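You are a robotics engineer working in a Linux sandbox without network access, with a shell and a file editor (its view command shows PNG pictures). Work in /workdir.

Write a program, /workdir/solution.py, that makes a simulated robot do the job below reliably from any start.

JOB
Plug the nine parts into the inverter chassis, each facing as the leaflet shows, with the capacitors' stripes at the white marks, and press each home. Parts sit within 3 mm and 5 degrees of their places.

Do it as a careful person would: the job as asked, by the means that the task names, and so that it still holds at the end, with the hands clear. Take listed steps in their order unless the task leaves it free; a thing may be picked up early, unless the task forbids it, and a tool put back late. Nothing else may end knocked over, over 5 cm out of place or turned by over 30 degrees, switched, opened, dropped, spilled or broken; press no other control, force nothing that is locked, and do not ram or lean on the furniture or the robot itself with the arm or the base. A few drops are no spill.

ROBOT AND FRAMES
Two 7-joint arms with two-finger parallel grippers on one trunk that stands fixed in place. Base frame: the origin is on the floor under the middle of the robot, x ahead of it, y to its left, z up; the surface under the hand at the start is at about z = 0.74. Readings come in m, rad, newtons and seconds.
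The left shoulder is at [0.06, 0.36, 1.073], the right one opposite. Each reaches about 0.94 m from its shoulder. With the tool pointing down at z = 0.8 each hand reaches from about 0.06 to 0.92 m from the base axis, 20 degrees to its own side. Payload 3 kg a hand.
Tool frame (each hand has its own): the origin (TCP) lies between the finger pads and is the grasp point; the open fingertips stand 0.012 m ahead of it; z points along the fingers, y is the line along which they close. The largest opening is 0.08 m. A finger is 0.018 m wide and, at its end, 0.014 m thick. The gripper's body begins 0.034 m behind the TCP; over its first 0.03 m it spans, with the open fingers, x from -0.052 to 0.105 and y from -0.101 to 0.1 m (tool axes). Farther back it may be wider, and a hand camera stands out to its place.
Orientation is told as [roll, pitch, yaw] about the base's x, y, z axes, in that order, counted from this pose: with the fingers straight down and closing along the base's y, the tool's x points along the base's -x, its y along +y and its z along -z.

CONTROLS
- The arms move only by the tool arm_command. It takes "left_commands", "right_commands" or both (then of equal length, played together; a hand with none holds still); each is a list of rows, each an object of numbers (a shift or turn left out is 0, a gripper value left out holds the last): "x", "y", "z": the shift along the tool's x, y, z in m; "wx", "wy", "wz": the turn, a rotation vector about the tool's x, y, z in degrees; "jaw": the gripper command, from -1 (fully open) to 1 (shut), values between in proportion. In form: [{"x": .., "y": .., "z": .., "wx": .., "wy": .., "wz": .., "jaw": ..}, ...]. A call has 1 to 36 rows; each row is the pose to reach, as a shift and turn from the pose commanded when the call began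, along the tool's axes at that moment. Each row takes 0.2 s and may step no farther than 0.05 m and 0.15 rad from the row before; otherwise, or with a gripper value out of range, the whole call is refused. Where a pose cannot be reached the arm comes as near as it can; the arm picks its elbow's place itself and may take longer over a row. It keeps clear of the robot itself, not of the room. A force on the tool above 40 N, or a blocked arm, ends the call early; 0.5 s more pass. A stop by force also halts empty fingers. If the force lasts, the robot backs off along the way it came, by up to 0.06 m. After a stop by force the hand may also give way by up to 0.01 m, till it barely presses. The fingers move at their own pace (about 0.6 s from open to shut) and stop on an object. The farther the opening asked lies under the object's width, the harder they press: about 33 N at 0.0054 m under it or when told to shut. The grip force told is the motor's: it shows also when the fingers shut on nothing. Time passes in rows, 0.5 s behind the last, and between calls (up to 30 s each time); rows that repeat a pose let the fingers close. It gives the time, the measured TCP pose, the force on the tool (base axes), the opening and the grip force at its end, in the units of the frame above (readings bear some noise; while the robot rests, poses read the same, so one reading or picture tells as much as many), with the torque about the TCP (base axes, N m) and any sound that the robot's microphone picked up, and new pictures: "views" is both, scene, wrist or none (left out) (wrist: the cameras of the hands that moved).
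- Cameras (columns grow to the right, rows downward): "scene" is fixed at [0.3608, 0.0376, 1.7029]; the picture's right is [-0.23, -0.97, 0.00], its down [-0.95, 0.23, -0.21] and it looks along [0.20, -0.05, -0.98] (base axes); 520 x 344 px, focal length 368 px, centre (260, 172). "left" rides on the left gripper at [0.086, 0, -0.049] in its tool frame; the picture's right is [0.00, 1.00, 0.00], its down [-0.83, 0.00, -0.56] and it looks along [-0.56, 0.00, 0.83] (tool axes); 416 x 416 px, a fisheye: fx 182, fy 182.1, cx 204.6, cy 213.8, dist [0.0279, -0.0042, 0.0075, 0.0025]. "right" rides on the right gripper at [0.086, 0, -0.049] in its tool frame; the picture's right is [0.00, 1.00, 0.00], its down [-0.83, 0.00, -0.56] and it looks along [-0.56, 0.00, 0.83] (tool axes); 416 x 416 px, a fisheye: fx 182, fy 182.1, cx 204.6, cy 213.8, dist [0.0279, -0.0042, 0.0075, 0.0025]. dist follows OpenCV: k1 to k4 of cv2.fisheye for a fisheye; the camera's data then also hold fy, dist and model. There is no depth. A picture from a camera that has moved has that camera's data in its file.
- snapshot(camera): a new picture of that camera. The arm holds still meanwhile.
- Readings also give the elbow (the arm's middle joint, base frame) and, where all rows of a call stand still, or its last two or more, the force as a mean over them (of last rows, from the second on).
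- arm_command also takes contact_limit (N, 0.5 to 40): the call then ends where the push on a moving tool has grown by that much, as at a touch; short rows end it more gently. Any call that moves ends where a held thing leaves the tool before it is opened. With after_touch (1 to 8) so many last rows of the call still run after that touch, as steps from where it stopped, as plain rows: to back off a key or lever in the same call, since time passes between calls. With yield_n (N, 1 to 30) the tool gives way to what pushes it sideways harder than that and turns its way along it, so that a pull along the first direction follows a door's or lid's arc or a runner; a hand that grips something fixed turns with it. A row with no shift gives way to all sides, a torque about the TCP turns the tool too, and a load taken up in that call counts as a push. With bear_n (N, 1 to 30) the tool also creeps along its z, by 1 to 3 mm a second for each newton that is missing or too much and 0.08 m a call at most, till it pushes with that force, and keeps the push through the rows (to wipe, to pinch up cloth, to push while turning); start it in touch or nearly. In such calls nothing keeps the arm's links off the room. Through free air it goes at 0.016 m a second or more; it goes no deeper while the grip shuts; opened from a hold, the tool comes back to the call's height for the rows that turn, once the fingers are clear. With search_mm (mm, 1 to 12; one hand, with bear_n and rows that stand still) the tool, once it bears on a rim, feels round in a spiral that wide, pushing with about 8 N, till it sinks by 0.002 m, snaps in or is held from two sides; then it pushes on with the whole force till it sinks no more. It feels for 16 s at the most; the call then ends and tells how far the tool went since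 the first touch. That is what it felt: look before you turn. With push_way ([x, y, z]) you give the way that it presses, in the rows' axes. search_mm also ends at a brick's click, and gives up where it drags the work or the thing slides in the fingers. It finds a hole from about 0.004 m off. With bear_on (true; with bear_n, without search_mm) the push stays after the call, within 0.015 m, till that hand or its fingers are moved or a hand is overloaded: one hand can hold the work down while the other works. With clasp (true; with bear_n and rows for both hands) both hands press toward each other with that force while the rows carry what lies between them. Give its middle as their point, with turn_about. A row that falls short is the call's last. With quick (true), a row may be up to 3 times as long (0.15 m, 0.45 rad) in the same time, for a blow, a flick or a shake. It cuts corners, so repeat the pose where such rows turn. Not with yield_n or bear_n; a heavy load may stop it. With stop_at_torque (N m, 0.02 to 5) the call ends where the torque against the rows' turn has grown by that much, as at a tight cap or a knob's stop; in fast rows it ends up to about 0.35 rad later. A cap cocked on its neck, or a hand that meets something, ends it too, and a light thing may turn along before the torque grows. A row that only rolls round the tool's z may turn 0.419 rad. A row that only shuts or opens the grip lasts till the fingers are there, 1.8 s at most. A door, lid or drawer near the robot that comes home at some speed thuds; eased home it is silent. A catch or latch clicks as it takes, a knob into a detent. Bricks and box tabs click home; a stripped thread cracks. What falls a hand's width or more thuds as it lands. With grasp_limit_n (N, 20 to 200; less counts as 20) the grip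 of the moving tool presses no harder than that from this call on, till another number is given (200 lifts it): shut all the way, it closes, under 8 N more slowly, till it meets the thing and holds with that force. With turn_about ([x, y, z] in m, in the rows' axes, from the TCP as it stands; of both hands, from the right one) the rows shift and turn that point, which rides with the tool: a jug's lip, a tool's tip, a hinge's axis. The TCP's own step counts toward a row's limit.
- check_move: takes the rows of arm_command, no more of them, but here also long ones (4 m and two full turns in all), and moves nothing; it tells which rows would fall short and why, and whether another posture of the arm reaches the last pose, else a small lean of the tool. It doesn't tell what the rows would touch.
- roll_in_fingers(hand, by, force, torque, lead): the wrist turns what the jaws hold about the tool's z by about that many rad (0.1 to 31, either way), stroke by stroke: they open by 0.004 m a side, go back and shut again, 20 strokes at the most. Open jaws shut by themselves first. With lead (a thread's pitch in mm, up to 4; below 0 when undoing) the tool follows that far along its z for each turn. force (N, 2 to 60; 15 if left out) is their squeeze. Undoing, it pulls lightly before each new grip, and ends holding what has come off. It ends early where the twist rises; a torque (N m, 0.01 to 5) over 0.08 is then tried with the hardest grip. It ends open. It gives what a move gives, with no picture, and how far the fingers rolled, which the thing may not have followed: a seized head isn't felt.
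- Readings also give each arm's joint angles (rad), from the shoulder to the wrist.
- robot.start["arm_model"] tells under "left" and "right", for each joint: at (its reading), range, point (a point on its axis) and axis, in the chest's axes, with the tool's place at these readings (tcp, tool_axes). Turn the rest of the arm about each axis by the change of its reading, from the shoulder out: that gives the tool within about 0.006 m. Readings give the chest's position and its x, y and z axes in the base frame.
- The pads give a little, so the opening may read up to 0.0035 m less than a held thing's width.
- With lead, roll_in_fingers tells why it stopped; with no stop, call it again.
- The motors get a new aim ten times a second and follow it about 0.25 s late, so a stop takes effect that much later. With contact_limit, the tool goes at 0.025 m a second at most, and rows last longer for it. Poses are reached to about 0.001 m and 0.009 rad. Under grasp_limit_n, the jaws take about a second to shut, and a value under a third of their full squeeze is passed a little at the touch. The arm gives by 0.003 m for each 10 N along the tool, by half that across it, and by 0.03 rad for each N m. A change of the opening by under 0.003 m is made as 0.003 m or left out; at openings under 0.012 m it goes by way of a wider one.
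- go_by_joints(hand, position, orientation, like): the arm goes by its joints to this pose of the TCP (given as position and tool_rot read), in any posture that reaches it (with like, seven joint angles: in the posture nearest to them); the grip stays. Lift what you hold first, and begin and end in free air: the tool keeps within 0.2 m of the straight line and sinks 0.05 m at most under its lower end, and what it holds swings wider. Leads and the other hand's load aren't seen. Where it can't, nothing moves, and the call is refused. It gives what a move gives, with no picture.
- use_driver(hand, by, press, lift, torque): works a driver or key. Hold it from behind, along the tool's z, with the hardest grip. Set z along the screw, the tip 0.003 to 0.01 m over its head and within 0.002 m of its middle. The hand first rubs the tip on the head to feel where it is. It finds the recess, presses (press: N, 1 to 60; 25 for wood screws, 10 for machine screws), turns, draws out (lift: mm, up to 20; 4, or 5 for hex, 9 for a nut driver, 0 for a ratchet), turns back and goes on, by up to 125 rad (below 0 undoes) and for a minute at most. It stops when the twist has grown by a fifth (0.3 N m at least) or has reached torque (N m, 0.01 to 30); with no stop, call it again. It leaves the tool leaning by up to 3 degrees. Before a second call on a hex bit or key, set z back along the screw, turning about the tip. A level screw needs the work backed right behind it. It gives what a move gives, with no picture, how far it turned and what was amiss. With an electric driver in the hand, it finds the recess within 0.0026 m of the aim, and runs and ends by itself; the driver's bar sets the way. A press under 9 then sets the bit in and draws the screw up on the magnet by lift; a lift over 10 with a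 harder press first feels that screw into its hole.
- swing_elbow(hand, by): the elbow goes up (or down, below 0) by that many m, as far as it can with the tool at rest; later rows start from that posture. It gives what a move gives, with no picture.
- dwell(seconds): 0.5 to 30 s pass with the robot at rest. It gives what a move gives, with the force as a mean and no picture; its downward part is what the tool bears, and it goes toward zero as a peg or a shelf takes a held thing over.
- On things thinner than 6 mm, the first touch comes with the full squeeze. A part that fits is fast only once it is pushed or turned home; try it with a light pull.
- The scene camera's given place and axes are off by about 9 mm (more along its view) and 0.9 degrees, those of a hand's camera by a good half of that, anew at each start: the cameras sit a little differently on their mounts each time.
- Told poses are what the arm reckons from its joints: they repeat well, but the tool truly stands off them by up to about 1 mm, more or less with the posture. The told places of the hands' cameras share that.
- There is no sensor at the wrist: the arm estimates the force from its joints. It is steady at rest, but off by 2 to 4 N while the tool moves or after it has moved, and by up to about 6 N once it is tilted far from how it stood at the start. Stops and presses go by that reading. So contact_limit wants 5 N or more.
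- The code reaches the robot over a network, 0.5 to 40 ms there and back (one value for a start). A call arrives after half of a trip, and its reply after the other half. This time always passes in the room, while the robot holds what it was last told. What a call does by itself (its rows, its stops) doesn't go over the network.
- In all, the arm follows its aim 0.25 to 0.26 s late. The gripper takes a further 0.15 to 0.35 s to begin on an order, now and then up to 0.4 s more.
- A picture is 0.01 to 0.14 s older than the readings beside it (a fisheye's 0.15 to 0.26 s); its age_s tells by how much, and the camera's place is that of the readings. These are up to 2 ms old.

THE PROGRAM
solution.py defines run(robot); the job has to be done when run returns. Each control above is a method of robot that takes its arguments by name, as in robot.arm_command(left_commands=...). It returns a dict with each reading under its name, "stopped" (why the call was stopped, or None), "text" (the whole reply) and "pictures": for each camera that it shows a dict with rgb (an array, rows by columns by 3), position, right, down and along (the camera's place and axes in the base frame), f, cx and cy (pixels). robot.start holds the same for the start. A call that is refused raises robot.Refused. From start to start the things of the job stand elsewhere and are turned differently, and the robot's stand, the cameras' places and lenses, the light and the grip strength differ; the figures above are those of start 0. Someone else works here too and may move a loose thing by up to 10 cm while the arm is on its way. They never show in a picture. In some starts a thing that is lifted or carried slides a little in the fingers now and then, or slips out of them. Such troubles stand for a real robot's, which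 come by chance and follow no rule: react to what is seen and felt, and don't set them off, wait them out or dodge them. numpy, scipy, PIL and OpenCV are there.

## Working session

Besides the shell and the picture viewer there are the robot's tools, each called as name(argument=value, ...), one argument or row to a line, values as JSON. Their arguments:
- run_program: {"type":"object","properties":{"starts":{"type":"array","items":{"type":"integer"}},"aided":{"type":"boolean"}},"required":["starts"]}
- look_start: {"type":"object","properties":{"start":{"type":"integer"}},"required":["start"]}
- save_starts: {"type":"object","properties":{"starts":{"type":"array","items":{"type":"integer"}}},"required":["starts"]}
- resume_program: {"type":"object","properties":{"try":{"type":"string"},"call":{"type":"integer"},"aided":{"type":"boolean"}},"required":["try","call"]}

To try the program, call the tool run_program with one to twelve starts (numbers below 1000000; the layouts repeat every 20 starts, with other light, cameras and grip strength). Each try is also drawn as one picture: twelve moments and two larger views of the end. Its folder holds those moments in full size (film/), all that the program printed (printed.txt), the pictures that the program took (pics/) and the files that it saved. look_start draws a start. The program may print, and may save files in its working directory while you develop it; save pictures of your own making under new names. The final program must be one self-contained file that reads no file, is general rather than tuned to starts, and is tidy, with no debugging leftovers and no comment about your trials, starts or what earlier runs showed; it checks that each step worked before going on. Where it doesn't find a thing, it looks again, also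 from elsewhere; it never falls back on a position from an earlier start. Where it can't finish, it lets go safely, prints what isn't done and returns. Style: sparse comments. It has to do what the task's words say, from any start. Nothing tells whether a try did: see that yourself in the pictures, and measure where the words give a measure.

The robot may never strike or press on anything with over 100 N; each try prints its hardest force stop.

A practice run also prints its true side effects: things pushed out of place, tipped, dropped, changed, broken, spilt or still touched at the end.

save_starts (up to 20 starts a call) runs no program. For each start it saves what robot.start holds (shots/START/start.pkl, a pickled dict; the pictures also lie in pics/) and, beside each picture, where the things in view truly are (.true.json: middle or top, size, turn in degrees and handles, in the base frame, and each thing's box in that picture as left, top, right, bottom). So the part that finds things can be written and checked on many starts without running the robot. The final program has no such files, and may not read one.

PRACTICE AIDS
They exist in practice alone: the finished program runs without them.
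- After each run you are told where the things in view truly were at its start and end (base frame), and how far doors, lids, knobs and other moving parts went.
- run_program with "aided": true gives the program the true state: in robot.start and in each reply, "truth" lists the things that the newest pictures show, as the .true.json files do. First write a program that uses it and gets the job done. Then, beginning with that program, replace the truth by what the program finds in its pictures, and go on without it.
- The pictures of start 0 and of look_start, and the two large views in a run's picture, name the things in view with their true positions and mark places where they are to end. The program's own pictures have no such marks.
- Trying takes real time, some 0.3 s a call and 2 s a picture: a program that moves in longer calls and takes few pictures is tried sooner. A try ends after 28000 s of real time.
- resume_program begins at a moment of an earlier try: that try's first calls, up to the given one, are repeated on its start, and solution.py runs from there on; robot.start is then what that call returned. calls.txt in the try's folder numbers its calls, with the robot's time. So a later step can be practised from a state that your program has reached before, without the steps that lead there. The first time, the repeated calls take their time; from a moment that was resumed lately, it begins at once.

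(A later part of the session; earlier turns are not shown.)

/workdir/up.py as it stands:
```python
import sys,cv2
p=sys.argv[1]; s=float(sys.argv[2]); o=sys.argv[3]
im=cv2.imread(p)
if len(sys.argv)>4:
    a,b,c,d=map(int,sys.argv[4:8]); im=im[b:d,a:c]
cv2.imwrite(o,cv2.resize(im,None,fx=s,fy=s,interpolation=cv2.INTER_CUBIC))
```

View /workdir/v/a.png

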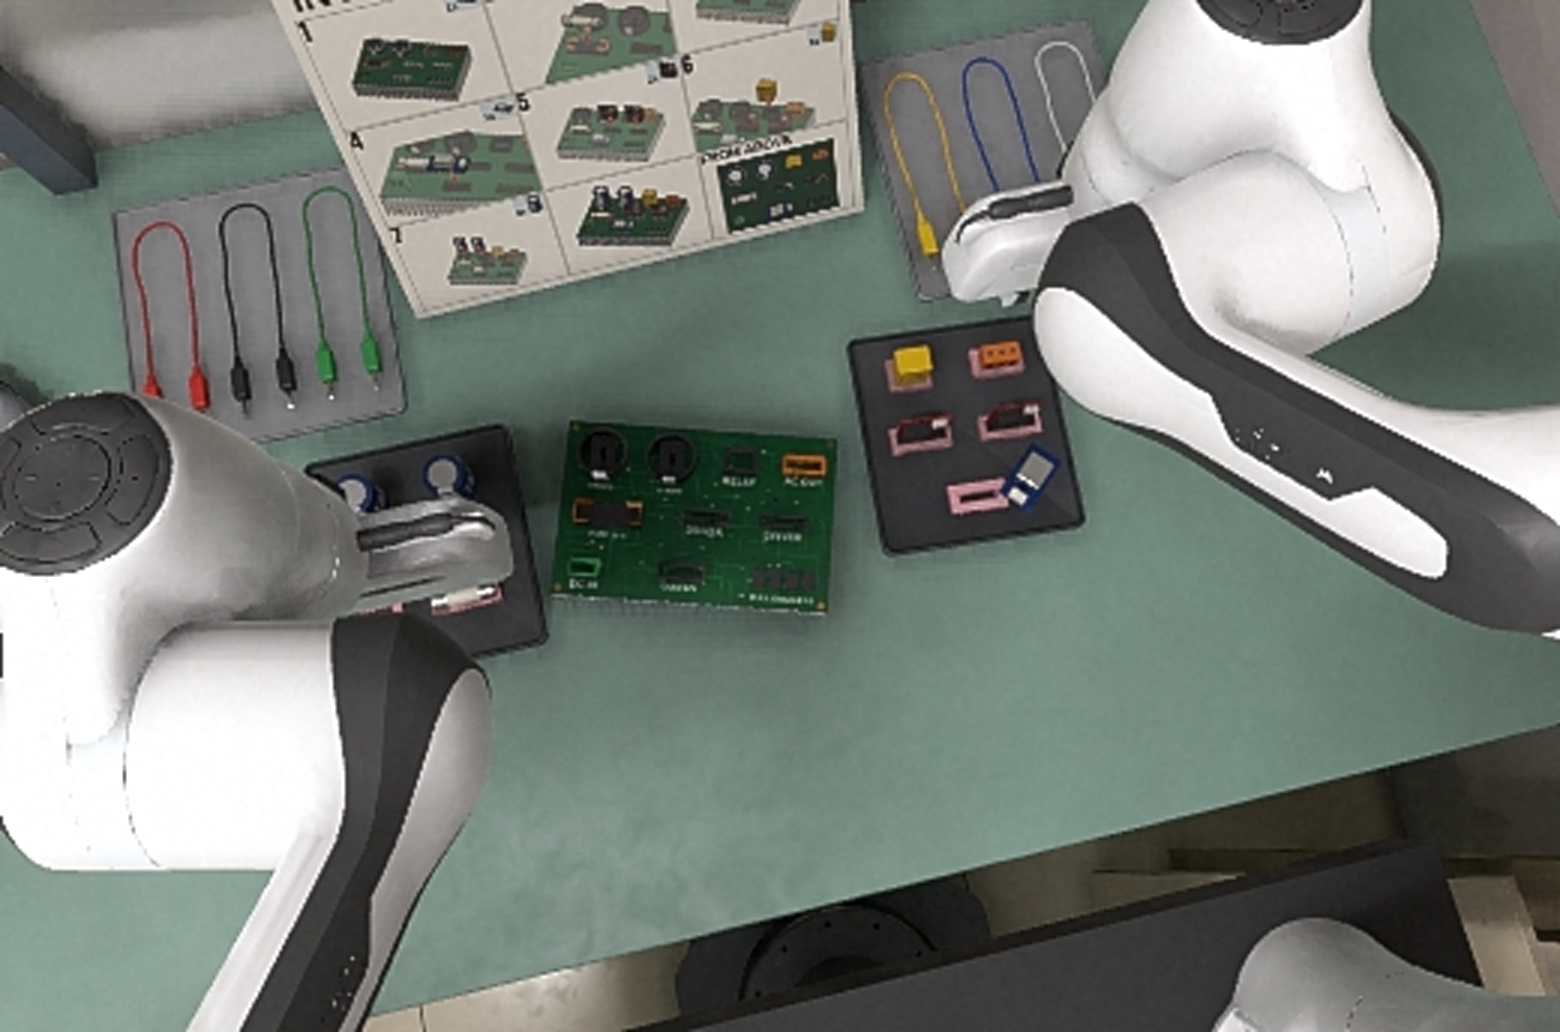

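View /workdir/v/m0.png

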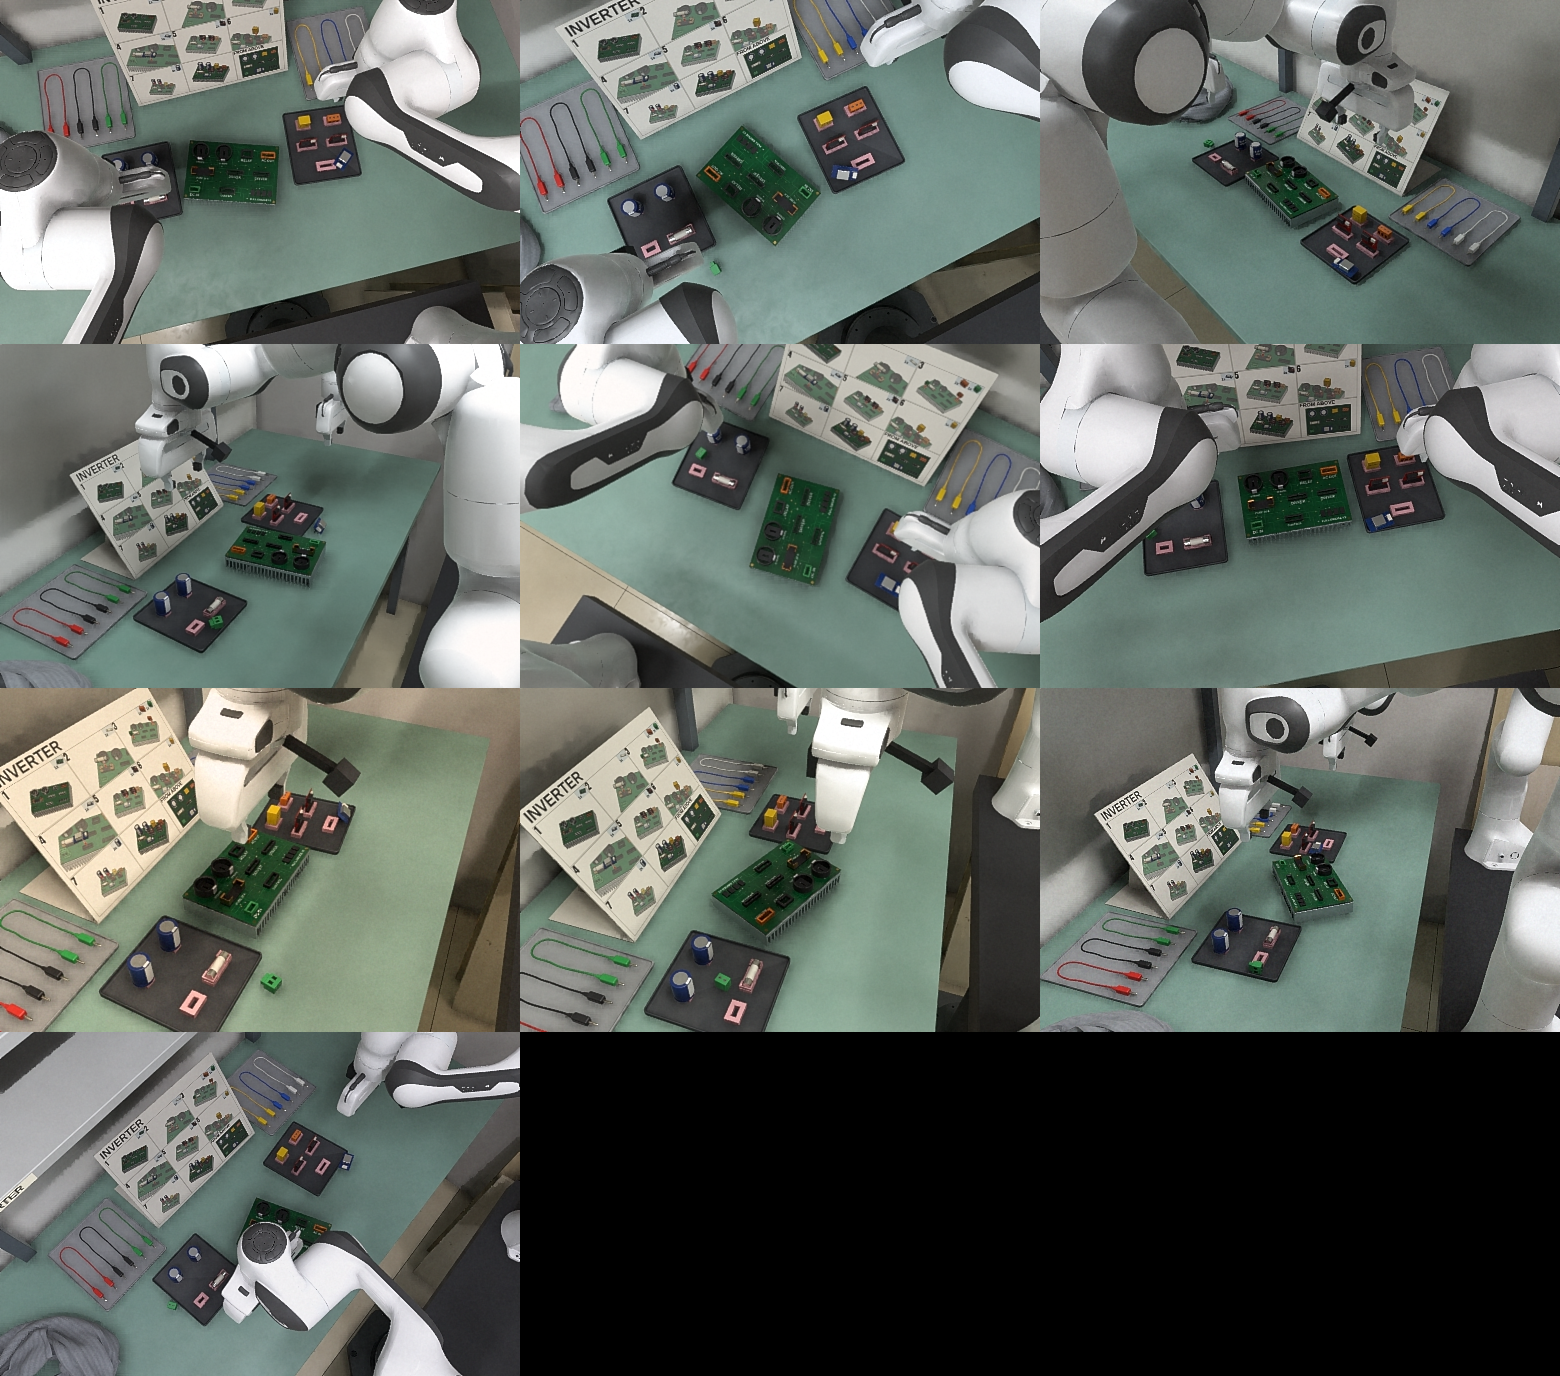

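View /workdir/v/m1.png

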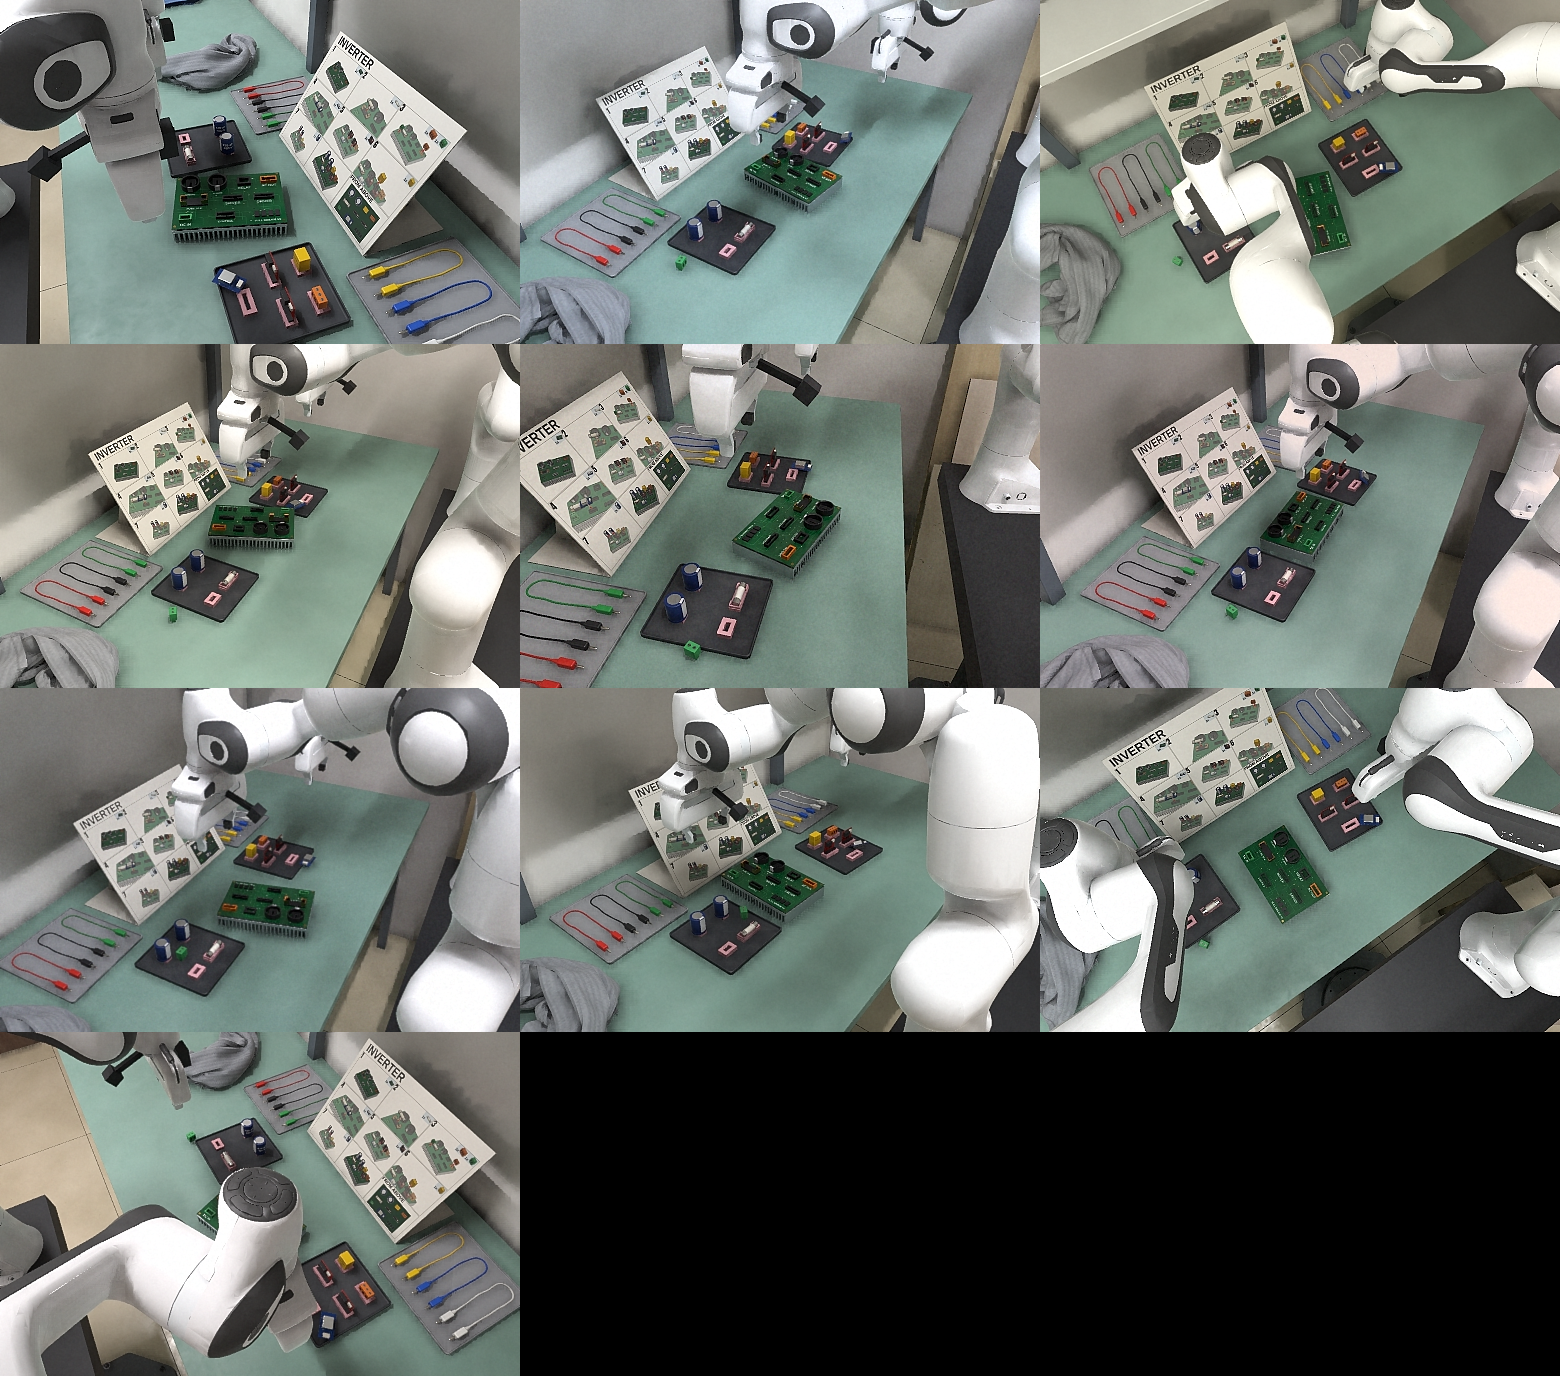

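look_start(
  start=6,
)

```text
t: 0.0
left_position: [0.5316, 0.2206, 1.066]
left_tool_rot: [0.0, 0.0, 0.0]
left_wrist_force: [0.0, 0.0, 0.0]
left_moment: [0.0, 0.0, 0.0]
left_width: 0.08
left_finger_force: 0.1
left_joint angles: [0.168, -0.161, 0.115, 2.265, 0.021, 1.033, 0.271]
left_elbow: [0.0889, 0.3461, 1.3979]
right_position: [0.54, -0.264, 1.0817]
right_tool_rot: [0.0, 0.0, 0.0]
right_wrist_force: [0.0, 0.0, 0.0]
right_moment: [0.0, 0.0, 0.0]
right_width: 0.08
right_finger_force: 0.0
right_joint angles: [0.103, -0.182, 0.091, 2.246, 0.019, 1.075, 0.183]
right_elbow: [0.0829, -0.3499, 1.3989]
chest position: [-0.0001, 0.0002, 1.073]
chest axes: [[1.0, 0.0, 0.0], [0.0, 1.0, 0.0], [0.0, 0.0, 1.0]]
pictures: runs/002_start6/pics/000_scene.png, runs/002_start6/pics/000_right.png, runs/002_start6/pics/000_left.png
```

```bash
cd /workdir; cat > solution.py <<'E'
import numpy as np, pickle, json
from scipy.spatial.transform import Rotation as Rot
R0=np.diag([-1.,1,-1])
def rot_of(rpy): return Rot.from_euler('xyz',rpy).as_matrix()@R0
def run(robot):
    st=robot.start
    print(json.dumps(st.get('truth'))[:3000])
    cur={h:(np.array(st[h+'_position']),rot_of(st[h+'_tool_rot'])) for h in('left','right')}
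    def go(h,p,rpy,views='wrist',jaw=None):
        p0,Ra=cur[h]; Rb=rot_of(rpy); p=np.array(p,float)
        d=Ra.T@(p-p0); w=Rot.from_matrix(Ra.T@Rb).as_rotvec()
        n=int(max(1,np.ceil(np.linalg.norm(d)/0.04),np.ceil(np.linalg.norm(w)/0.13)))
        rows=[dict(zip('x y z wx wy wz'.split(),map(float,np.r_[d*k/n,np.degrees(w)*k/n]))) for k in range(1,n+1)]
        rows.append(dict(rows[-1]))
        if jaw is not None:
            for r in rows: r['jaw']=jaw
        r=robot.arm_command(**{h+'_commands':rows},views=views)
        cur[h]=(p,Rb)
        print(h,p,rpy,'\n',r['text'])
        return r
    go('left',[0.5,0.45,1.03],[0,0,0],views='none')
    go('right',[0.62,0.04,0.95],[0,0,0])
    go('right',[0.66,0.04,1.0],[0,-0.35,0])
    go('right',[0.70,0.10,0.98],[0,-0.35,0])
    go('right',[0.70,-0.02,0.98],[0,-0.35,0])
    go('right',[0.70,-0.06,0.90],[0,-0.35,0])
    go('right',[0.70,0.06,0.90],[0,-0.35,0])
    go('right',[0.60,0.045,0.86],[0,0,0])
    go('right',[0.64,0.045,0.86],[0,0.5,0])
    go('right',[0.60,-0.2,0.86],[0,0,0])
    go('right',[0.64,-0.2,0.83],[0,0,0])
    go('right',[0.56,-0.24,0.81],[0,0,0])
    go('right',[0.56,-0.3,0.95],[0,0,0],views='none')
    go('left',[0.6,0.28,0.88],[0,0,0])
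    go('left',[0.64,0.28,0.83],[0,0,0])
    go('left',[0.54,0.28,0.80],[0,0,0])
    go('left',[0.5,0.28,0.95],[0,0,0],views='none')
E
```

```text
(no output)
```

run_program(
  starts=[0],
  aided=true,
)

```text
start 0: the program ran to its end; ended at 26 s after 17 calls; force stops 0; side effects: none; picture: runs/003_start0/film.png
truly, at the start (base frame, m): inverter chassis middle [0.563, 0.045, 0.768], turned -107.0 degrees; link capacitor middle [0.64, 0.318, 0.772], turned -90.0 degrees; link capacitor middle [0.64, 0.242, 0.772], turned -90.0 degrees; green terminal block middle [0.503, 0.331, 0.759], turned -179.0 degrees; cartridge fuse middle [0.544, 0.25, 0.76], turned -90.0 degrees; yellow relay middle [0.654, -0.167, 0.767], turned -94.0 degrees; orange terminal block middle [0.648, -0.247, 0.761], turned -94.0 degrees; driver card middle [0.593, -0.162, 0.77], turned -94.0 degrees; driver card middle [0.587, -0.242, 0.77], turned -94.0 degrees; control module middle [0.536, -0.245, 0.757], turned 132.0 degrees; module tray middle [0.591, -0.202, 0.747], turned -94.0 degrees; capacitor tray middle [0.59, 0.28, 0.749], turned -90.0 degrees; yellow banana plug middle [0.772, -0.256, 0.751], turned -90.0 degrees; yellow banana plug middle [0.772, -0.216, 0.751], turned -90.0 degrees; blue banana plug middle [0.772, -0.292, 0.751], turned -90.0 degrees; blue banana plug middle [0.772, -0.332, 0.751], turned -90.0 degrees
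truly, at the end (base frame, m): inverter chassis middle [0.563, 0.045, 0.768], turned -107.0 degrees; link capacitor middle [0.64, 0.318, 0.772], turned -90.0 degrees; link capacitor middle [0.64, 0.242, 0.772], turned -90.0 degrees; green terminal block middle [0.503, 0.331, 0.759], turned -179.0 degrees; cartridge fuse middle [0.544, 0.25, 0.76], turned -90.0 degrees; yellow relay middle [0.654, -0.167, 0.767], turned -94.0 degrees; orange terminal block middle [0.648, -0.247, 0.761], turned -94.0 degrees; driver card middle [0.593, -0.162, 0.77], turned -94.0 degrees; driver card middle [0.587, -0.242, 0.77], turned -94.0 degrees; control module middle [0.536, -0.245, 0.757], turned 132.0 degrees; capacitor tray middle [0.59, 0.28, 0.749], turned -90.0 degrees; module tray middle [0.591, -0.202, 0.747], turned -94.0 degrees; blue banana plug middle [0.772, -0.292, 0.751], turned -90.0 degrees; blue banana plug middle [0.772, -0.332, 0.751], turned -90.0 degrees; yellow banana plug middle [0.772, -0.256, 0.751], turned -90.0 degrees; white banana plug middle [0.772, -0.368, 0.751], turned -90.0 degrees
position: [0.0002, -0.0001, 1.0729]
chest axes: [[1.0, -0.0001, 0.0], [0.0001, 1.0, 0.0], [0.0, 0.0, 1.0]]
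left [0.64 0.28 0.83] [0, 0, 0] 
 t: 23.4
left_position: [0.6394, 0.2807, 0.8297]
left_tool_rot: [0.0, 0.002, -0.002]
left_wrist_force: [1.4, 0.9, 1.8]
left_moment: [-0.1, 0.08, -0.08]
left_width: 0.08
left_finger_force: 0.1
left_joint angles: [0.106, 0.482, 0.028, 2.086, -0.024, 0.574, 0.152]
left_elbow: [0.2781, 0.334, 1.315]
right_position: [0.5601, -0.2998, 0.95]
right_tool_rot: [0.0, 0.0, 0.004]
right_wrist_force: [1.6, -0.2, -0.8]
right_moment: [-0.08, 0.24, -0.01]
right_width: 0.08
right_finger_force: 0.0
right_joint angles: [-0.044, 0.044, 0.164, 2.36, -0.01, 0.738, 0.124]
right_elbow: [0.156, -0.3509, 1.385]
left joints allow a turn about the tool's z of: [4.363, -2.618]
chest position: [0.0002, -0.0001, 1.0729]
chest axes: [[1.0, -0.0001, 0.0], [0.0001, 1.0, 0.0], [0.0, 0.0, 1.0]]
left [0.54 0.28 0.8 ] [0, 0, 0] 
 t: 24.8
left_position: [0.5399, 0.2801, 0.8001]
left_tool_rot: [0.0, -0.002, -0.002]
left_wrist_force: [1.1, -0.4, 0.5]
left_moment: [0.14, 0.12, -0.09]
left_width: 0.08
left_finger_force: 0.1
left_joint angles: [0.131, 0.361, 0.03, 2.429, -0.031, 0.349, 0.187]
left_elbow: [0.2467, 0.3328, 1.3391]
right_position: [0.56, -0.2997, 0.95]
right_tool_rot: [0.0, 0.0, 0.004]
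right_wrist_force: [1.4, -1.4, -1.4]
right_moment: [0.12, 0.13, 0.09]
right_width: 0.08
right_finger_force: 0.0
right_joint angles: [-0.044, 0.044, 0.164, 2.358, -0.01, 0.74, 0.124]
right_elbow: [0.156, -0.3509, 1.385]
left joints allow a turn about the tool's z of: [4.538, -2.618]
chest position: [0.0001, -0.0001, 1.0729]
chest axes: [[1.0, 0.0001, 0.0], [-0.0001, 1.0, 0.0], [0.0, 0.0, 1.0]]
left [0.5  0.28 0.95] [0, 0, 0] 
 t: 26.3
left_position: [0.4993, 0.2801, 0.95]
left_tool_rot: [0.0, 0.0, 0.0]
left_wrist_force: [0.7, 0.8, -0.7]
left_moment: [0.01, 0.09, -0.09]
left_width: 0.08
left_finger_force: 0.0
left_joint angles: [0.129, -0.112, 0.052, 2.548, 0.009, 0.705, 0.173]
left_elbow: [0.1058, 0.3501, 1.396]
right_position: [0.56, -0.2995, 0.9501]
right_tool_rot: [0.0, 0.0, 0.004]
right_wrist_force: [1.3, -1.3, -2.5]
right_moment: [0.09, 0.13, 0.02]
right_width: 0.08
right_finger_force: 0.0
right_joint angles: [-0.044, 0.044, 0.164, 2.358, -0.01, 0.74, 0.124]
right_elbow: [0.156, -0.3509, 1.385]
left joints allow a turn about the tool's z of: [3.84, -1.92]
chest position: [0.0, -0.0001, 1.0729]
chest axes: [[1.0, 0.0001, 0.0], [-0.0001, 1.0, 0.0], [0.0, 0.0, 1.0]]
```

```bash
cd /workdir; ls runs/003_start0 runs/003_start0/pics; head -c 3500 runs/003_start0/printed.txt | cut -c1-600 | head -5; cat runs/003_start0/calls.txt | cut -c1-150; python3 up.py runs/002_start6/pics/000_scene.png 2.5 v/a.png
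cat > mont.py <<'E'
import sys,cv2,numpy as np
out=sys.argv[1]; s=float(sys.argv[2]); cols=int(sys.argv[3])
ims=[cv2.resize(cv2.imread(p),None,fx=s,fy=s,interpolation=cv2.INTER_CUBIC) for p in sys.argv[4:]]
h=max(i.shape[0] for i in ims); w=max(i.shape[1] for i in ims)
ims=[cv2.copyMakeBorder(i,0,h-i.shape[0],0,w-i.shape[1],0) for i in ims]
while len(ims)%cols: ims.append(np.zeros_like(ims[0]))
cv2.imwrite(out,np.vstack([np.hstack(ims[r:r+cols]) for r in range(0,len(ims),cols)]))
E
python3 mont.py v/b.png 1 4 $(ls runs/003_start0/pics/*.png | grep -v 000_)
```

```text
runs/003_start0:
calls.txt
film
film.png
pics
printed.txt
solution.py

runs/003_start0/pics:
000_left.json
000_left.png
000_right.json
000_right.png
000_scene.json
000_scene.png
002_right.json
002_right.png
003_right.json
003_right.png
005_right.json
005_right.png
006_right.json
006_right.png
007_right.json
007_right.png
008_right.json
008_right.png
010_right.json
010_right.png
011_right.json
011_right.png
012_right.json
012_right.png
014_right.json
014_right.png
015_right.json
015_right.png
017_left.json
017_left.png
019_left.json
019_left.png
020_left.json
020_left.png
[{"name": "inverter chassis", "centre": [0.563, 0.045, 0.768], "size": [0.23, 0.15, 0.056], "yaw": -107.0, "tilt": 0, "foot_top_z": [0.74, 0.796]}, {"name": "link capacitor", "centre": [0.64, 0.318, 0.772], "size": [0.035, 0.035, 0.05], "yaw": -90.0, "tilt": 0, "foot_top_z": [0.747, 0.797]}, {"name": "link capacitor", "centre": [0.64, 0.242, 0.772], "size": [0.035, 0.035, 0.05], "yaw": -90.0, "tilt": 0, "foot_top_z": [0.747, 0.797]}, {"name": "green terminal block", "centre": [0.503, 0.331, 0.759], "size": [0.022, 0.016, 0.028], "yaw": -179.0, "tilt": 0, "foot_top_z": [0.745, 0.773]}, {"name":
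left [0.5  0.45 1.03] [0, 0, 0] 
 t: 1.9
left_position: [0.4992, 0.4502, 1.0301]
left_tool_rot: [-0.002, 0.0, 0.0]
1 1.9 s arm_command
2 4.2 s arm_command
3 5.5 s arm_command
4 6.8 s arm_command
5 8.1 s arm_command
6 9.5 s arm_command
7 10.9 s arm_command
8 12.2 s arm_command
9 13.9 s arm_command
10 16.1 s arm_command
11 17.2 s arm_command
12 18.6 s arm_command
13 20.1 s arm_command
14 22.3 s arm_command
15 23.4 s arm_command
16 24.8 s arm_command
17 26.3 s arm_command
```

View /workdir/v/a.png

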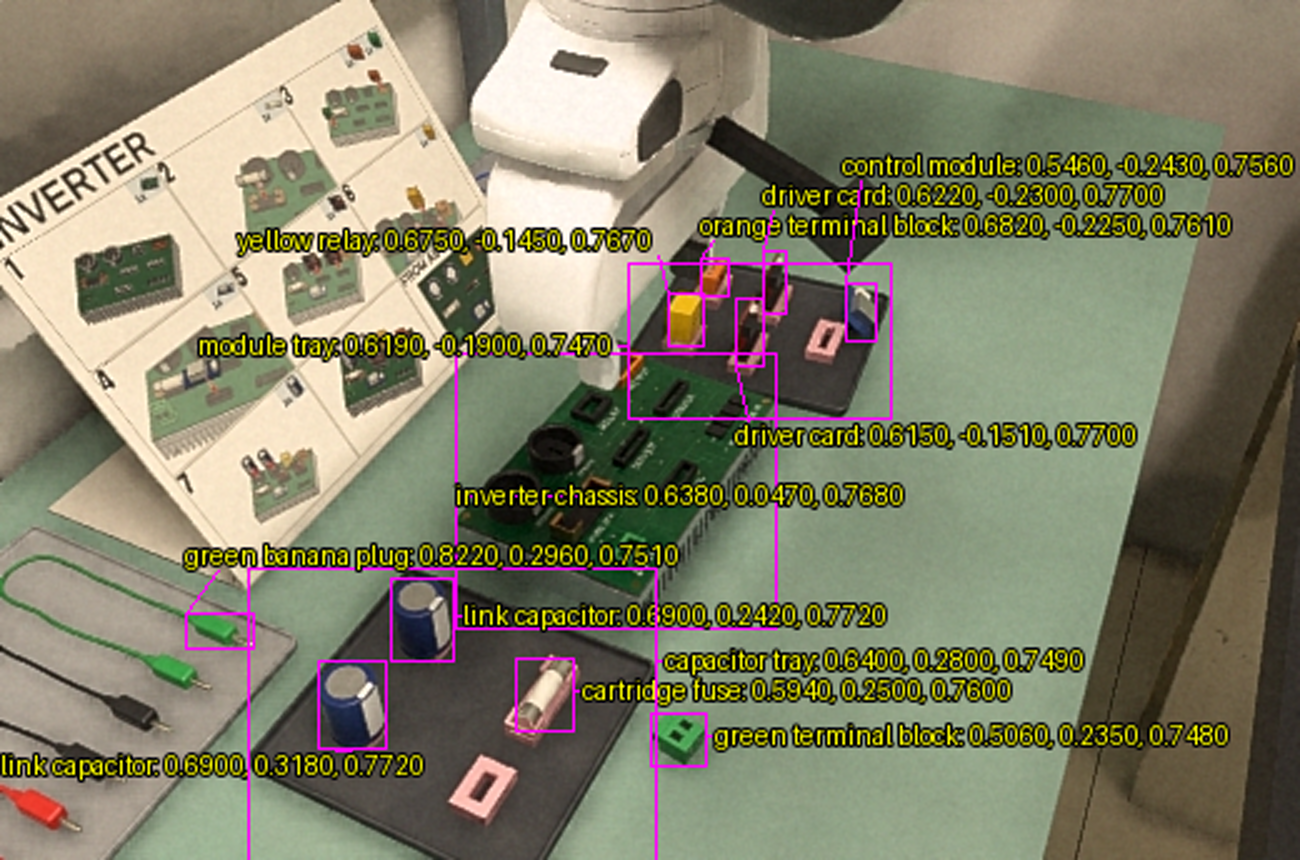

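View /workdir/v/b.png

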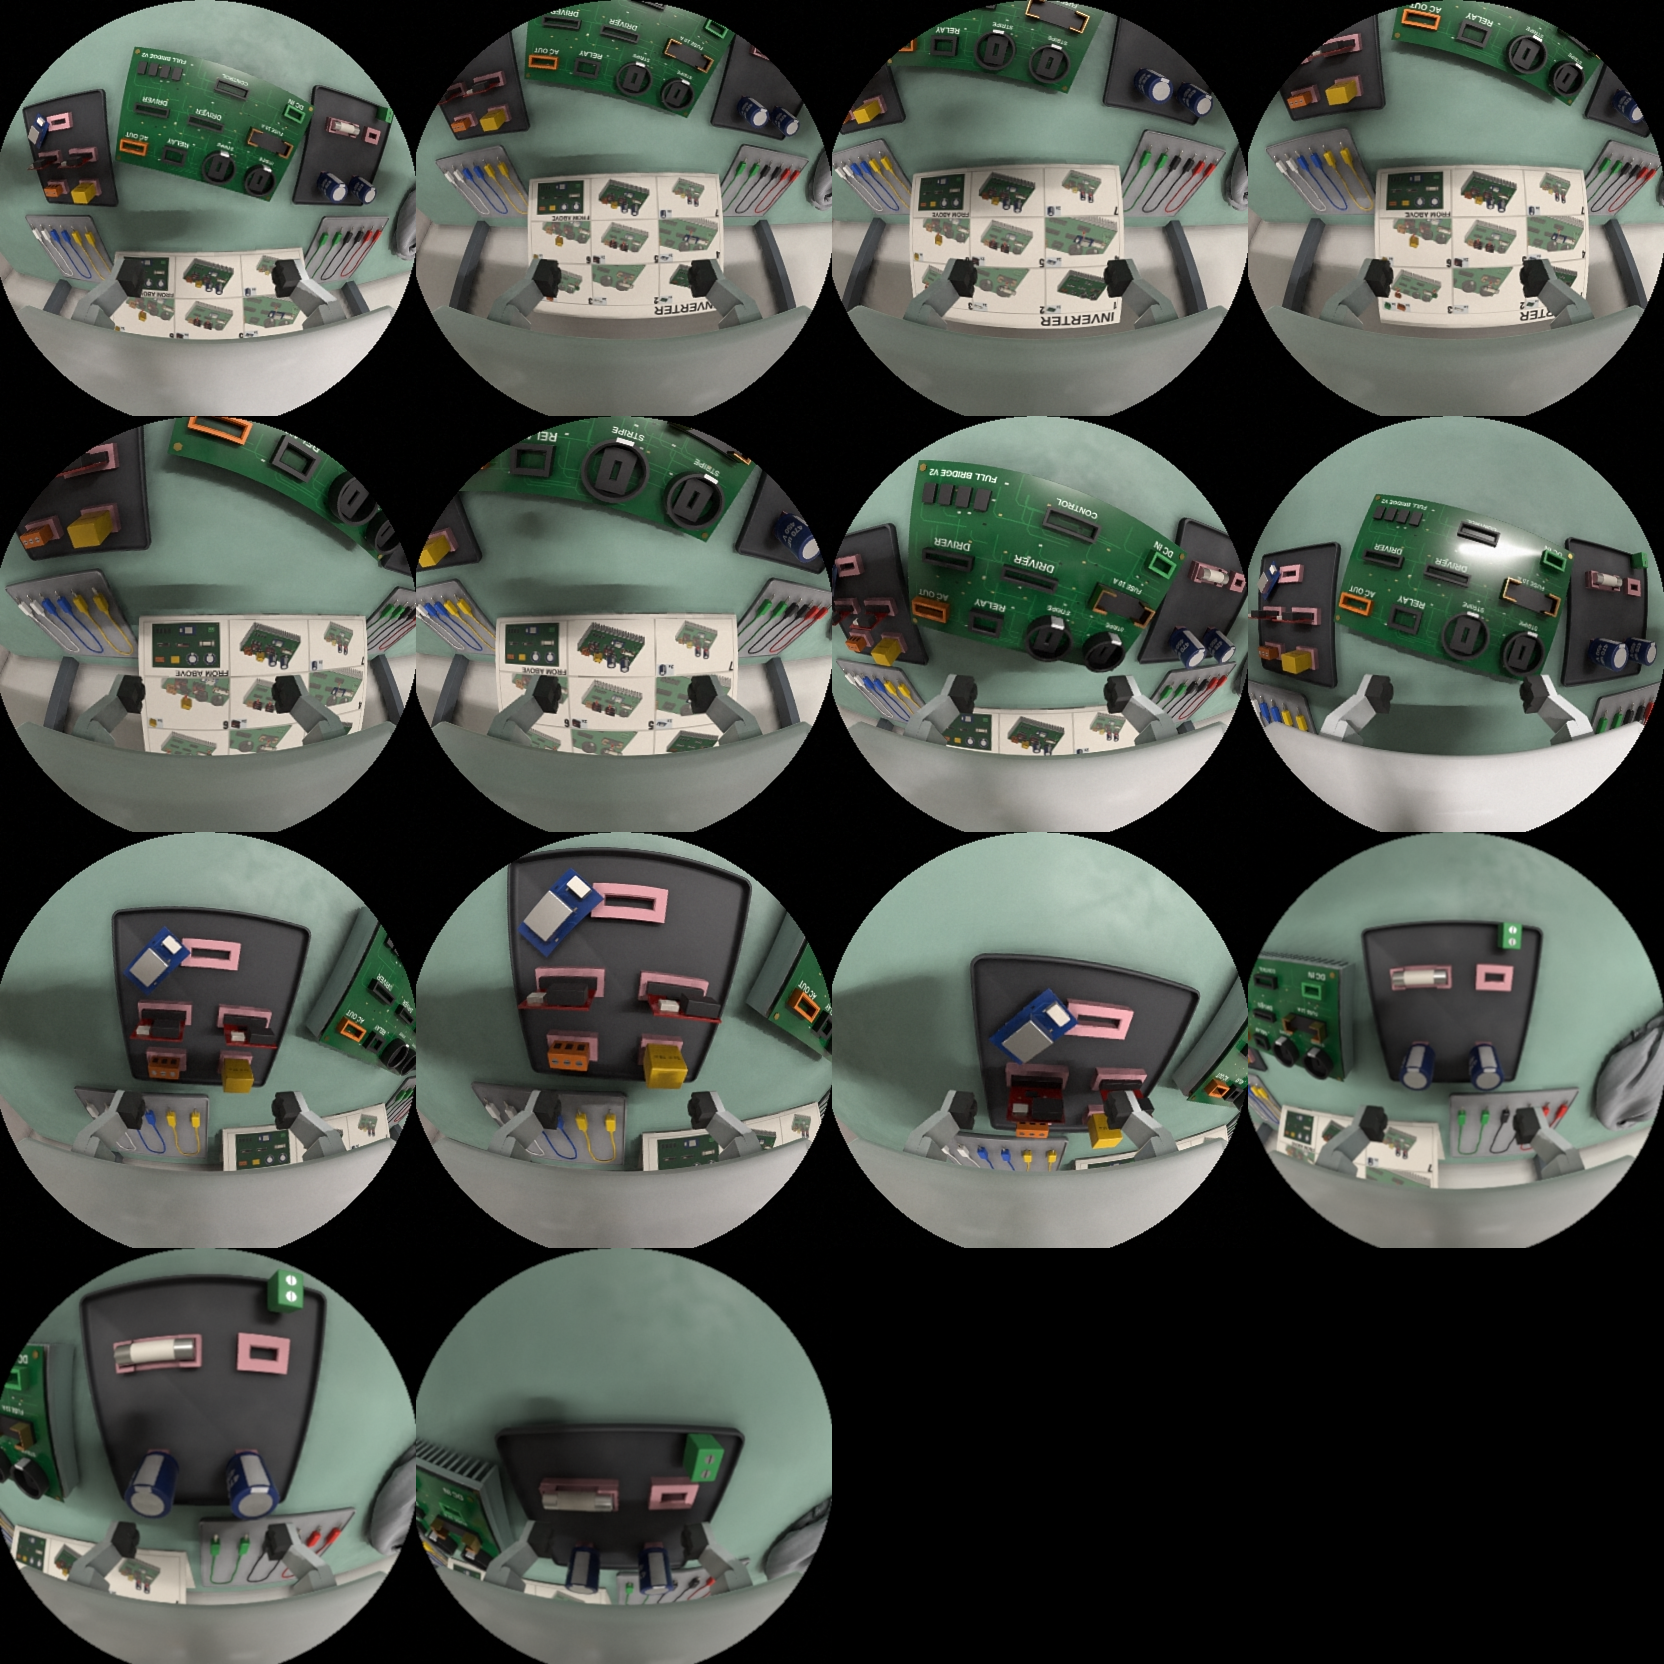

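```bash
cd /workdir; cat > lib.py <<'E'
import json, numpy as np, cv2
from scipy.spatial.transform import Rotation as Rot
def load(p):
    p=p.replace('.png','').replace('.json','')
    c=json.load(open(p+'.json'))
    c={k:(np.array(v) if isinstance(v,list) else v) for k,v in c.items()}
    c['rgb']=cv2.imread(p+'.png')[:,:,::-1].copy()
    return c
def Rm(c):
    M=np.c_[c['right'],c['down'],c['along']]
    u,s,vt=np.linalg.svd(M); return u@vt
def proj(c,P):
    q=(np.asarray(P,float)-c['position'])@Rm(c)
    if c.get('model')=='fisheye':
        r=np.hypot(q[...,0],q[...,1])+1e-12; t=np.arctan2(r,q[...,2]); k=c['dist']; t2=t*t
        td=t*(1+t2*(k[0]+t2*(k[1]+t2*(k[2]+t2*k[3]))))
        return np.stack([c['cx']+c['f']*td*q[...,0]/r,c['cy']+c['fy']*td*q[...,1]/r],-1)
    return np.stack([c['cx']+c['f']*q[...,0]/q[...,2],c['cy']+c.get('fy',c['f'])*q[...,1]/q[...,2]],-1)
def ray(c,uv):
    uv=np.asarray(uv,float); x=(uv[...,0]-c['cx'])/c['f']; y=(uv[...,1]-c['cy'])/c.get('fy',c['f'])
    if c.get('model')=='fisheye':
        td=np.hypot(x,y)+1e-12; t=td.copy(); k=c['dist']
        for _ in range(10):
            t2=t*t; t=td/(1+t2*(k[0]+t2*(k[1]+t2*(k[2]+t2*k[3]))))
        d=np.stack([np.sin(t)*x/td,np.sin(t)*y/td,np.cos(t)],-1)
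    else:
        d=np.stack([x,y,np.ones_like(x)],-1); d/=np.linalg.norm(d,axis=-1,keepdims=True)
    return d@Rm(c).T
def tri(obs):
    A=np.zeros((3,3)); b=np.zeros(3)
    for c,uv in obs:
        d=ray(c,uv); M=np.eye(3)-np.outer(d,d); A+=M; b+=M@c['position']
    return np.linalg.solve(A,b)
def plane(c,o,ex,ey,w,h,res):
    xs=(np.arange(int(w/res))+.5)*res-w/2; ys=(np.arange(int(h/res))+.5)*res-h/2
    P=np.asarray(o)+xs[None,:,None]*np.asarray(ex)+ys[:,None,None]*np.asarray(ey)
    uv=proj(c,P).astype(np.float32)
    return cv2.remap(c['rgb'],uv[...,0],uv[...,1],cv2.INTER_CUBIC)
def save(p,im): cv2.imwrite(p,np.ascontiguousarray(im[:,:,::-1]) if im.ndim==3 else im)
E
python3 - <<'E'
from lib import *
d='runs/003_start0/pics/'
a,b,c,e,f=[load(d+n+'_right') for n in('003','005','006','007','008')]
print(tri([(a,(529-416,178)),(b,(911-832,175)),(c,(1378-1248,170)),(e,(139,617-416)),(f,(496-416,616-416))]))
print(tri([(a,(719-416,171)),(b,(1120-832,165)),(c,(1560-1248,171)),(e,(366,617-416)),(f,(733-416,615-416))]))
print(tri([(a,(721-416,310)),(b,(1120-832,322))]))
E
```

```text
[ 0.81536096 -0.16311375  0.73834342]
[0.79955101 0.23950577 0.74278339]
[0.9551167  0.26169676 0.99773514]
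```

```bash
cd /workdir; cat > head.py <<'E'
import numpy as np, pickle, json
from scipy.spatial.transform import Rotation as Rot
R0=np.diag([-1.,1,-1])
def rot_of(rpy): return Rot.from_euler('xyz',rpy).as_matrix()@R0
def mover(robot):
    st=robot.start
    cur={h:(np.array(st[h+'_position']),rot_of(st[h+'_tool_rot'])) for h in('left','right')}
    def go(h,p,rpy,views='wrist',jaw=None,**kw):
        p0,Ra=cur[h]; Rb=rot_of(rpy) if np.ndim(rpy)==1 else rpy; p=np.array(p,float)
        d=Ra.T@(p-p0); w=Rot.from_matrix(Ra.T@Rb).as_rotvec()
        n=int(max(1,np.ceil(np.linalg.norm(d)/0.04),np.ceil(np.linalg.norm(w)/0.13)))
        rows=[dict(zip('x y z wx wy wz'.split(),map(float,np.r_[d*k/n,np.degrees(w)*k/n]))) for k in range(1,n+1)]
        rows.append(dict(rows[-1]))
        if jaw is not None:
            for r in rows: r['jaw']=jaw
        r=robot.arm_command(**{h+'_commands':rows},views=views,**kw)
        cur[h]=(p,Rb)
        if r['stopped']: cur[h]=(np.array(r[h+'_position']),rot_of(r[h+'_tool_rot']))
        print(h,np.round(p,4),'->',r[h+'_position'],r[h+'_tool_rot'],r[h+'_wrist_force'],r[h+'_width'],r['stopped'])
        return r
    return go,cur
E
cat head.py > solution.py; cat >> solution.py <<'E'
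def run(robot):
    go,cur=mover(robot)
    go('left',[0.5,0.5,1.03],[0,0,0],views='none')
    go('right',[0.70,-0.1,1.0],[0,-0.9,0])
    o=np.array([0.805,0,0.74]); up=np.array([np.cos(1.0),0,np.sin(1.0)]); n=np.array([-np.sin(1.0),0,np.cos(1.0)])
    ys=[-0.10,0.035,0.17]
    for s in (0.125,0.21,0.29):
        for y in ys:
            go('right',o+up*s+n*0.035+[0,y,0],[0,-1.0,0])
        ys=ys[::-1]
    go('right',[0.70,-0.1,1.0],[0,-0.9,0],views='none')
E
```

```text
(no output)
```

run_program(
  starts=[0],
)

```text
start 0: the program ran to its end; ended at 21 s after 12 calls; force stops 0; side effects: none; picture: runs/004_start0/film.png
truly, at the start (base frame, m): inverter chassis middle [0.563, 0.045, 0.768], turned -107.0 degrees; link capacitor middle [0.64, 0.318, 0.772], turned -90.0 degrees; link capacitor middle [0.64, 0.242, 0.772], turned -90.0 degrees; green terminal block middle [0.503, 0.331, 0.759], turned -179.0 degrees; cartridge fuse middle [0.544, 0.25, 0.76], turned -90.0 degrees; yellow relay middle [0.654, -0.167, 0.767], turned -94.0 degrees; orange terminal block middle [0.648, -0.247, 0.761], turned -94.0 degrees; driver card middle [0.593, -0.162, 0.77], turned -94.0 degrees; driver card middle [0.587, -0.242, 0.77], turned -94.0 degrees; control module middle [0.536, -0.245, 0.757], turned 132.0 degrees; module tray middle [0.591, -0.202, 0.747], turned -94.0 degrees; capacitor tray middle [0.59, 0.28, 0.749], turned -90.0 degrees; yellow banana plug middle [0.772, -0.256, 0.751], turned -90.0 degrees; yellow banana plug middle [0.772, -0.216, 0.751], turned -90.0 degrees; blue banana plug middle [0.772, -0.292, 0.751], turned -90.0 degrees; blue banana plug middle [0.772, -0.332, 0.751], turned -90.0 degrees
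truly, at the end (base frame, m): inverter chassis middle [0.563, 0.045, 0.768], turned -107.0 degrees; link capacitor middle [0.64, 0.318, 0.772], turned -90.0 degrees; link capacitor middle [0.64, 0.242, 0.772], turned -90.0 degrees; green terminal block middle [0.503, 0.331, 0.759], turned -179.0 degrees; cartridge fuse middle [0.544, 0.25, 0.76], turned -90.0 degrees; yellow relay middle [0.654, -0.167, 0.767], turned -94.0 degrees; orange terminal block middle [0.648, -0.247, 0.761], turned -94.0 degrees; driver card middle [0.593, -0.162, 0.77], turned -94.0 degrees; driver card middle [0.587, -0.242, 0.77], turned -94.0 degrees; control module middle [0.536, -0.245, 0.757], turned 132.0 degrees; module tray middle [0.591, -0.202, 0.747], turned -94.0 degrees; yellow banana plug middle [0.772, -0.216, 0.751], turned -90.0 degrees; yellow banana plug middle [0.772, -0.256, 0.751], turned -90.0 degrees; blue banana plug middle [0.772, -0.292, 0.751], turned -90.0 degrees; blue banana plug middle [0.772, -0.332, 0.751], turned -90.0 degrees; white banana plug middle [0.772, -0.368, 0.751], turned -90.0 degrees
left [0.5  0.5  1.03] -> [0.4991, 0.5008, 1.0297] [-0.002, 0.0, -0.002] [0.7, 0.4, 0.0] 0.08 None
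right [ 0.7 -0.1  1. ] -> [0.7, -0.0998, 1.0002] [0.0, -0.904, 0.005] [0.9, -2.7, -1.8] 0.08 None
right [ 0.8431 -0.1     0.8641] -> [0.8427, -0.0998, 0.8641] [0.005, -1.0, -0.007] [-0.2, -1.8, -0.7] 0.08 None
right [0.8431 0.035  0.8641] -> [0.8428, 0.0356, 0.8644] [0.004, -1.0, -0.007] [0.6, -3.4, -1.7] 0.08 None
right [0.8431 0.17   0.8641] -> [0.8428, 0.1085, 0.8634] [0.004, -0.998, -0.006] [0.7, -4.8, -0.6] 0.08 None
right [0.889  0.17   0.9356] -> [0.8462, 0.1068, 0.8726] [0.007, -1.0, -0.005] [1.5, -3.1, -2.1] 0.08 None
right [0.889  0.035  0.9356] -> [0.8462, -0.028, 0.8728] [0.005, -0.998, -0.005] [0.2, -2.3, -1.5] 0.08 None
right [ 0.889  -0.1     0.9356] -> [0.8467, -0.1626, 0.8725] [0.003, -0.998, -0.003] [1.2, -2.8, -2.5] 0.08 None
right [ 0.9322 -0.1     1.0029] -> [0.8899, -0.1629, 0.9393] [0.003, -0.998, -0.003] [-0.4, -3.2, -2.8] 0.08 None
right [0.9322 0.035  1.0029] -> [0.89, -0.0278, 0.9395] [0.003, -0.998, -0.005] [-0.4, -3.8, -2.4] 0.08 None
right [0.9322 0.17   1.0029] -> [0.8901, 0.0501, 0.9393] [0.003, -0.998, -0.003] [1.8, -3.3, -1.3] 0.08 None
right [ 0.7 -0.1  1. ] -> [0.6572, -0.2191, 0.9365] [0.0, -0.897, -0.003] [1.2, -2.8, -0.7] 0.08 None
```

```bash
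cd /workdir; python3 - <<'E'
from lib import *
import glob
fs=sorted(glob.glob('runs/004_start0/pics/*_right.png'))[2:]
ims=[cv2.resize(cv2.rotate(cv2.imread(f),cv2.ROTATE_180)[90:,],None,fx=1.4,fy=1.4,interpolation=cv2.INTER_CUBIC) for f in fs]
print(fs)
cv2.imwrite('v/a.png',np.vstack([np.hstack(ims[r*3:r*3+3]) for r in range(3)]))
E
```

```text
['runs/004_start0/pics/003_right.png', 'runs/004_start0/pics/005_right.png', 'runs/004_start0/pics/006_right.png', 'runs/004_start0/pics/007_right.png', 'runs/004_start0/pics/008_right.png', 'runs/004_start0/pics/010_right.png', 'runs/004_start0/pics/011_right.png', 'runs/004_start0/pics/012_right.png', 'runs/004_start0/pics/013_right.png']
```

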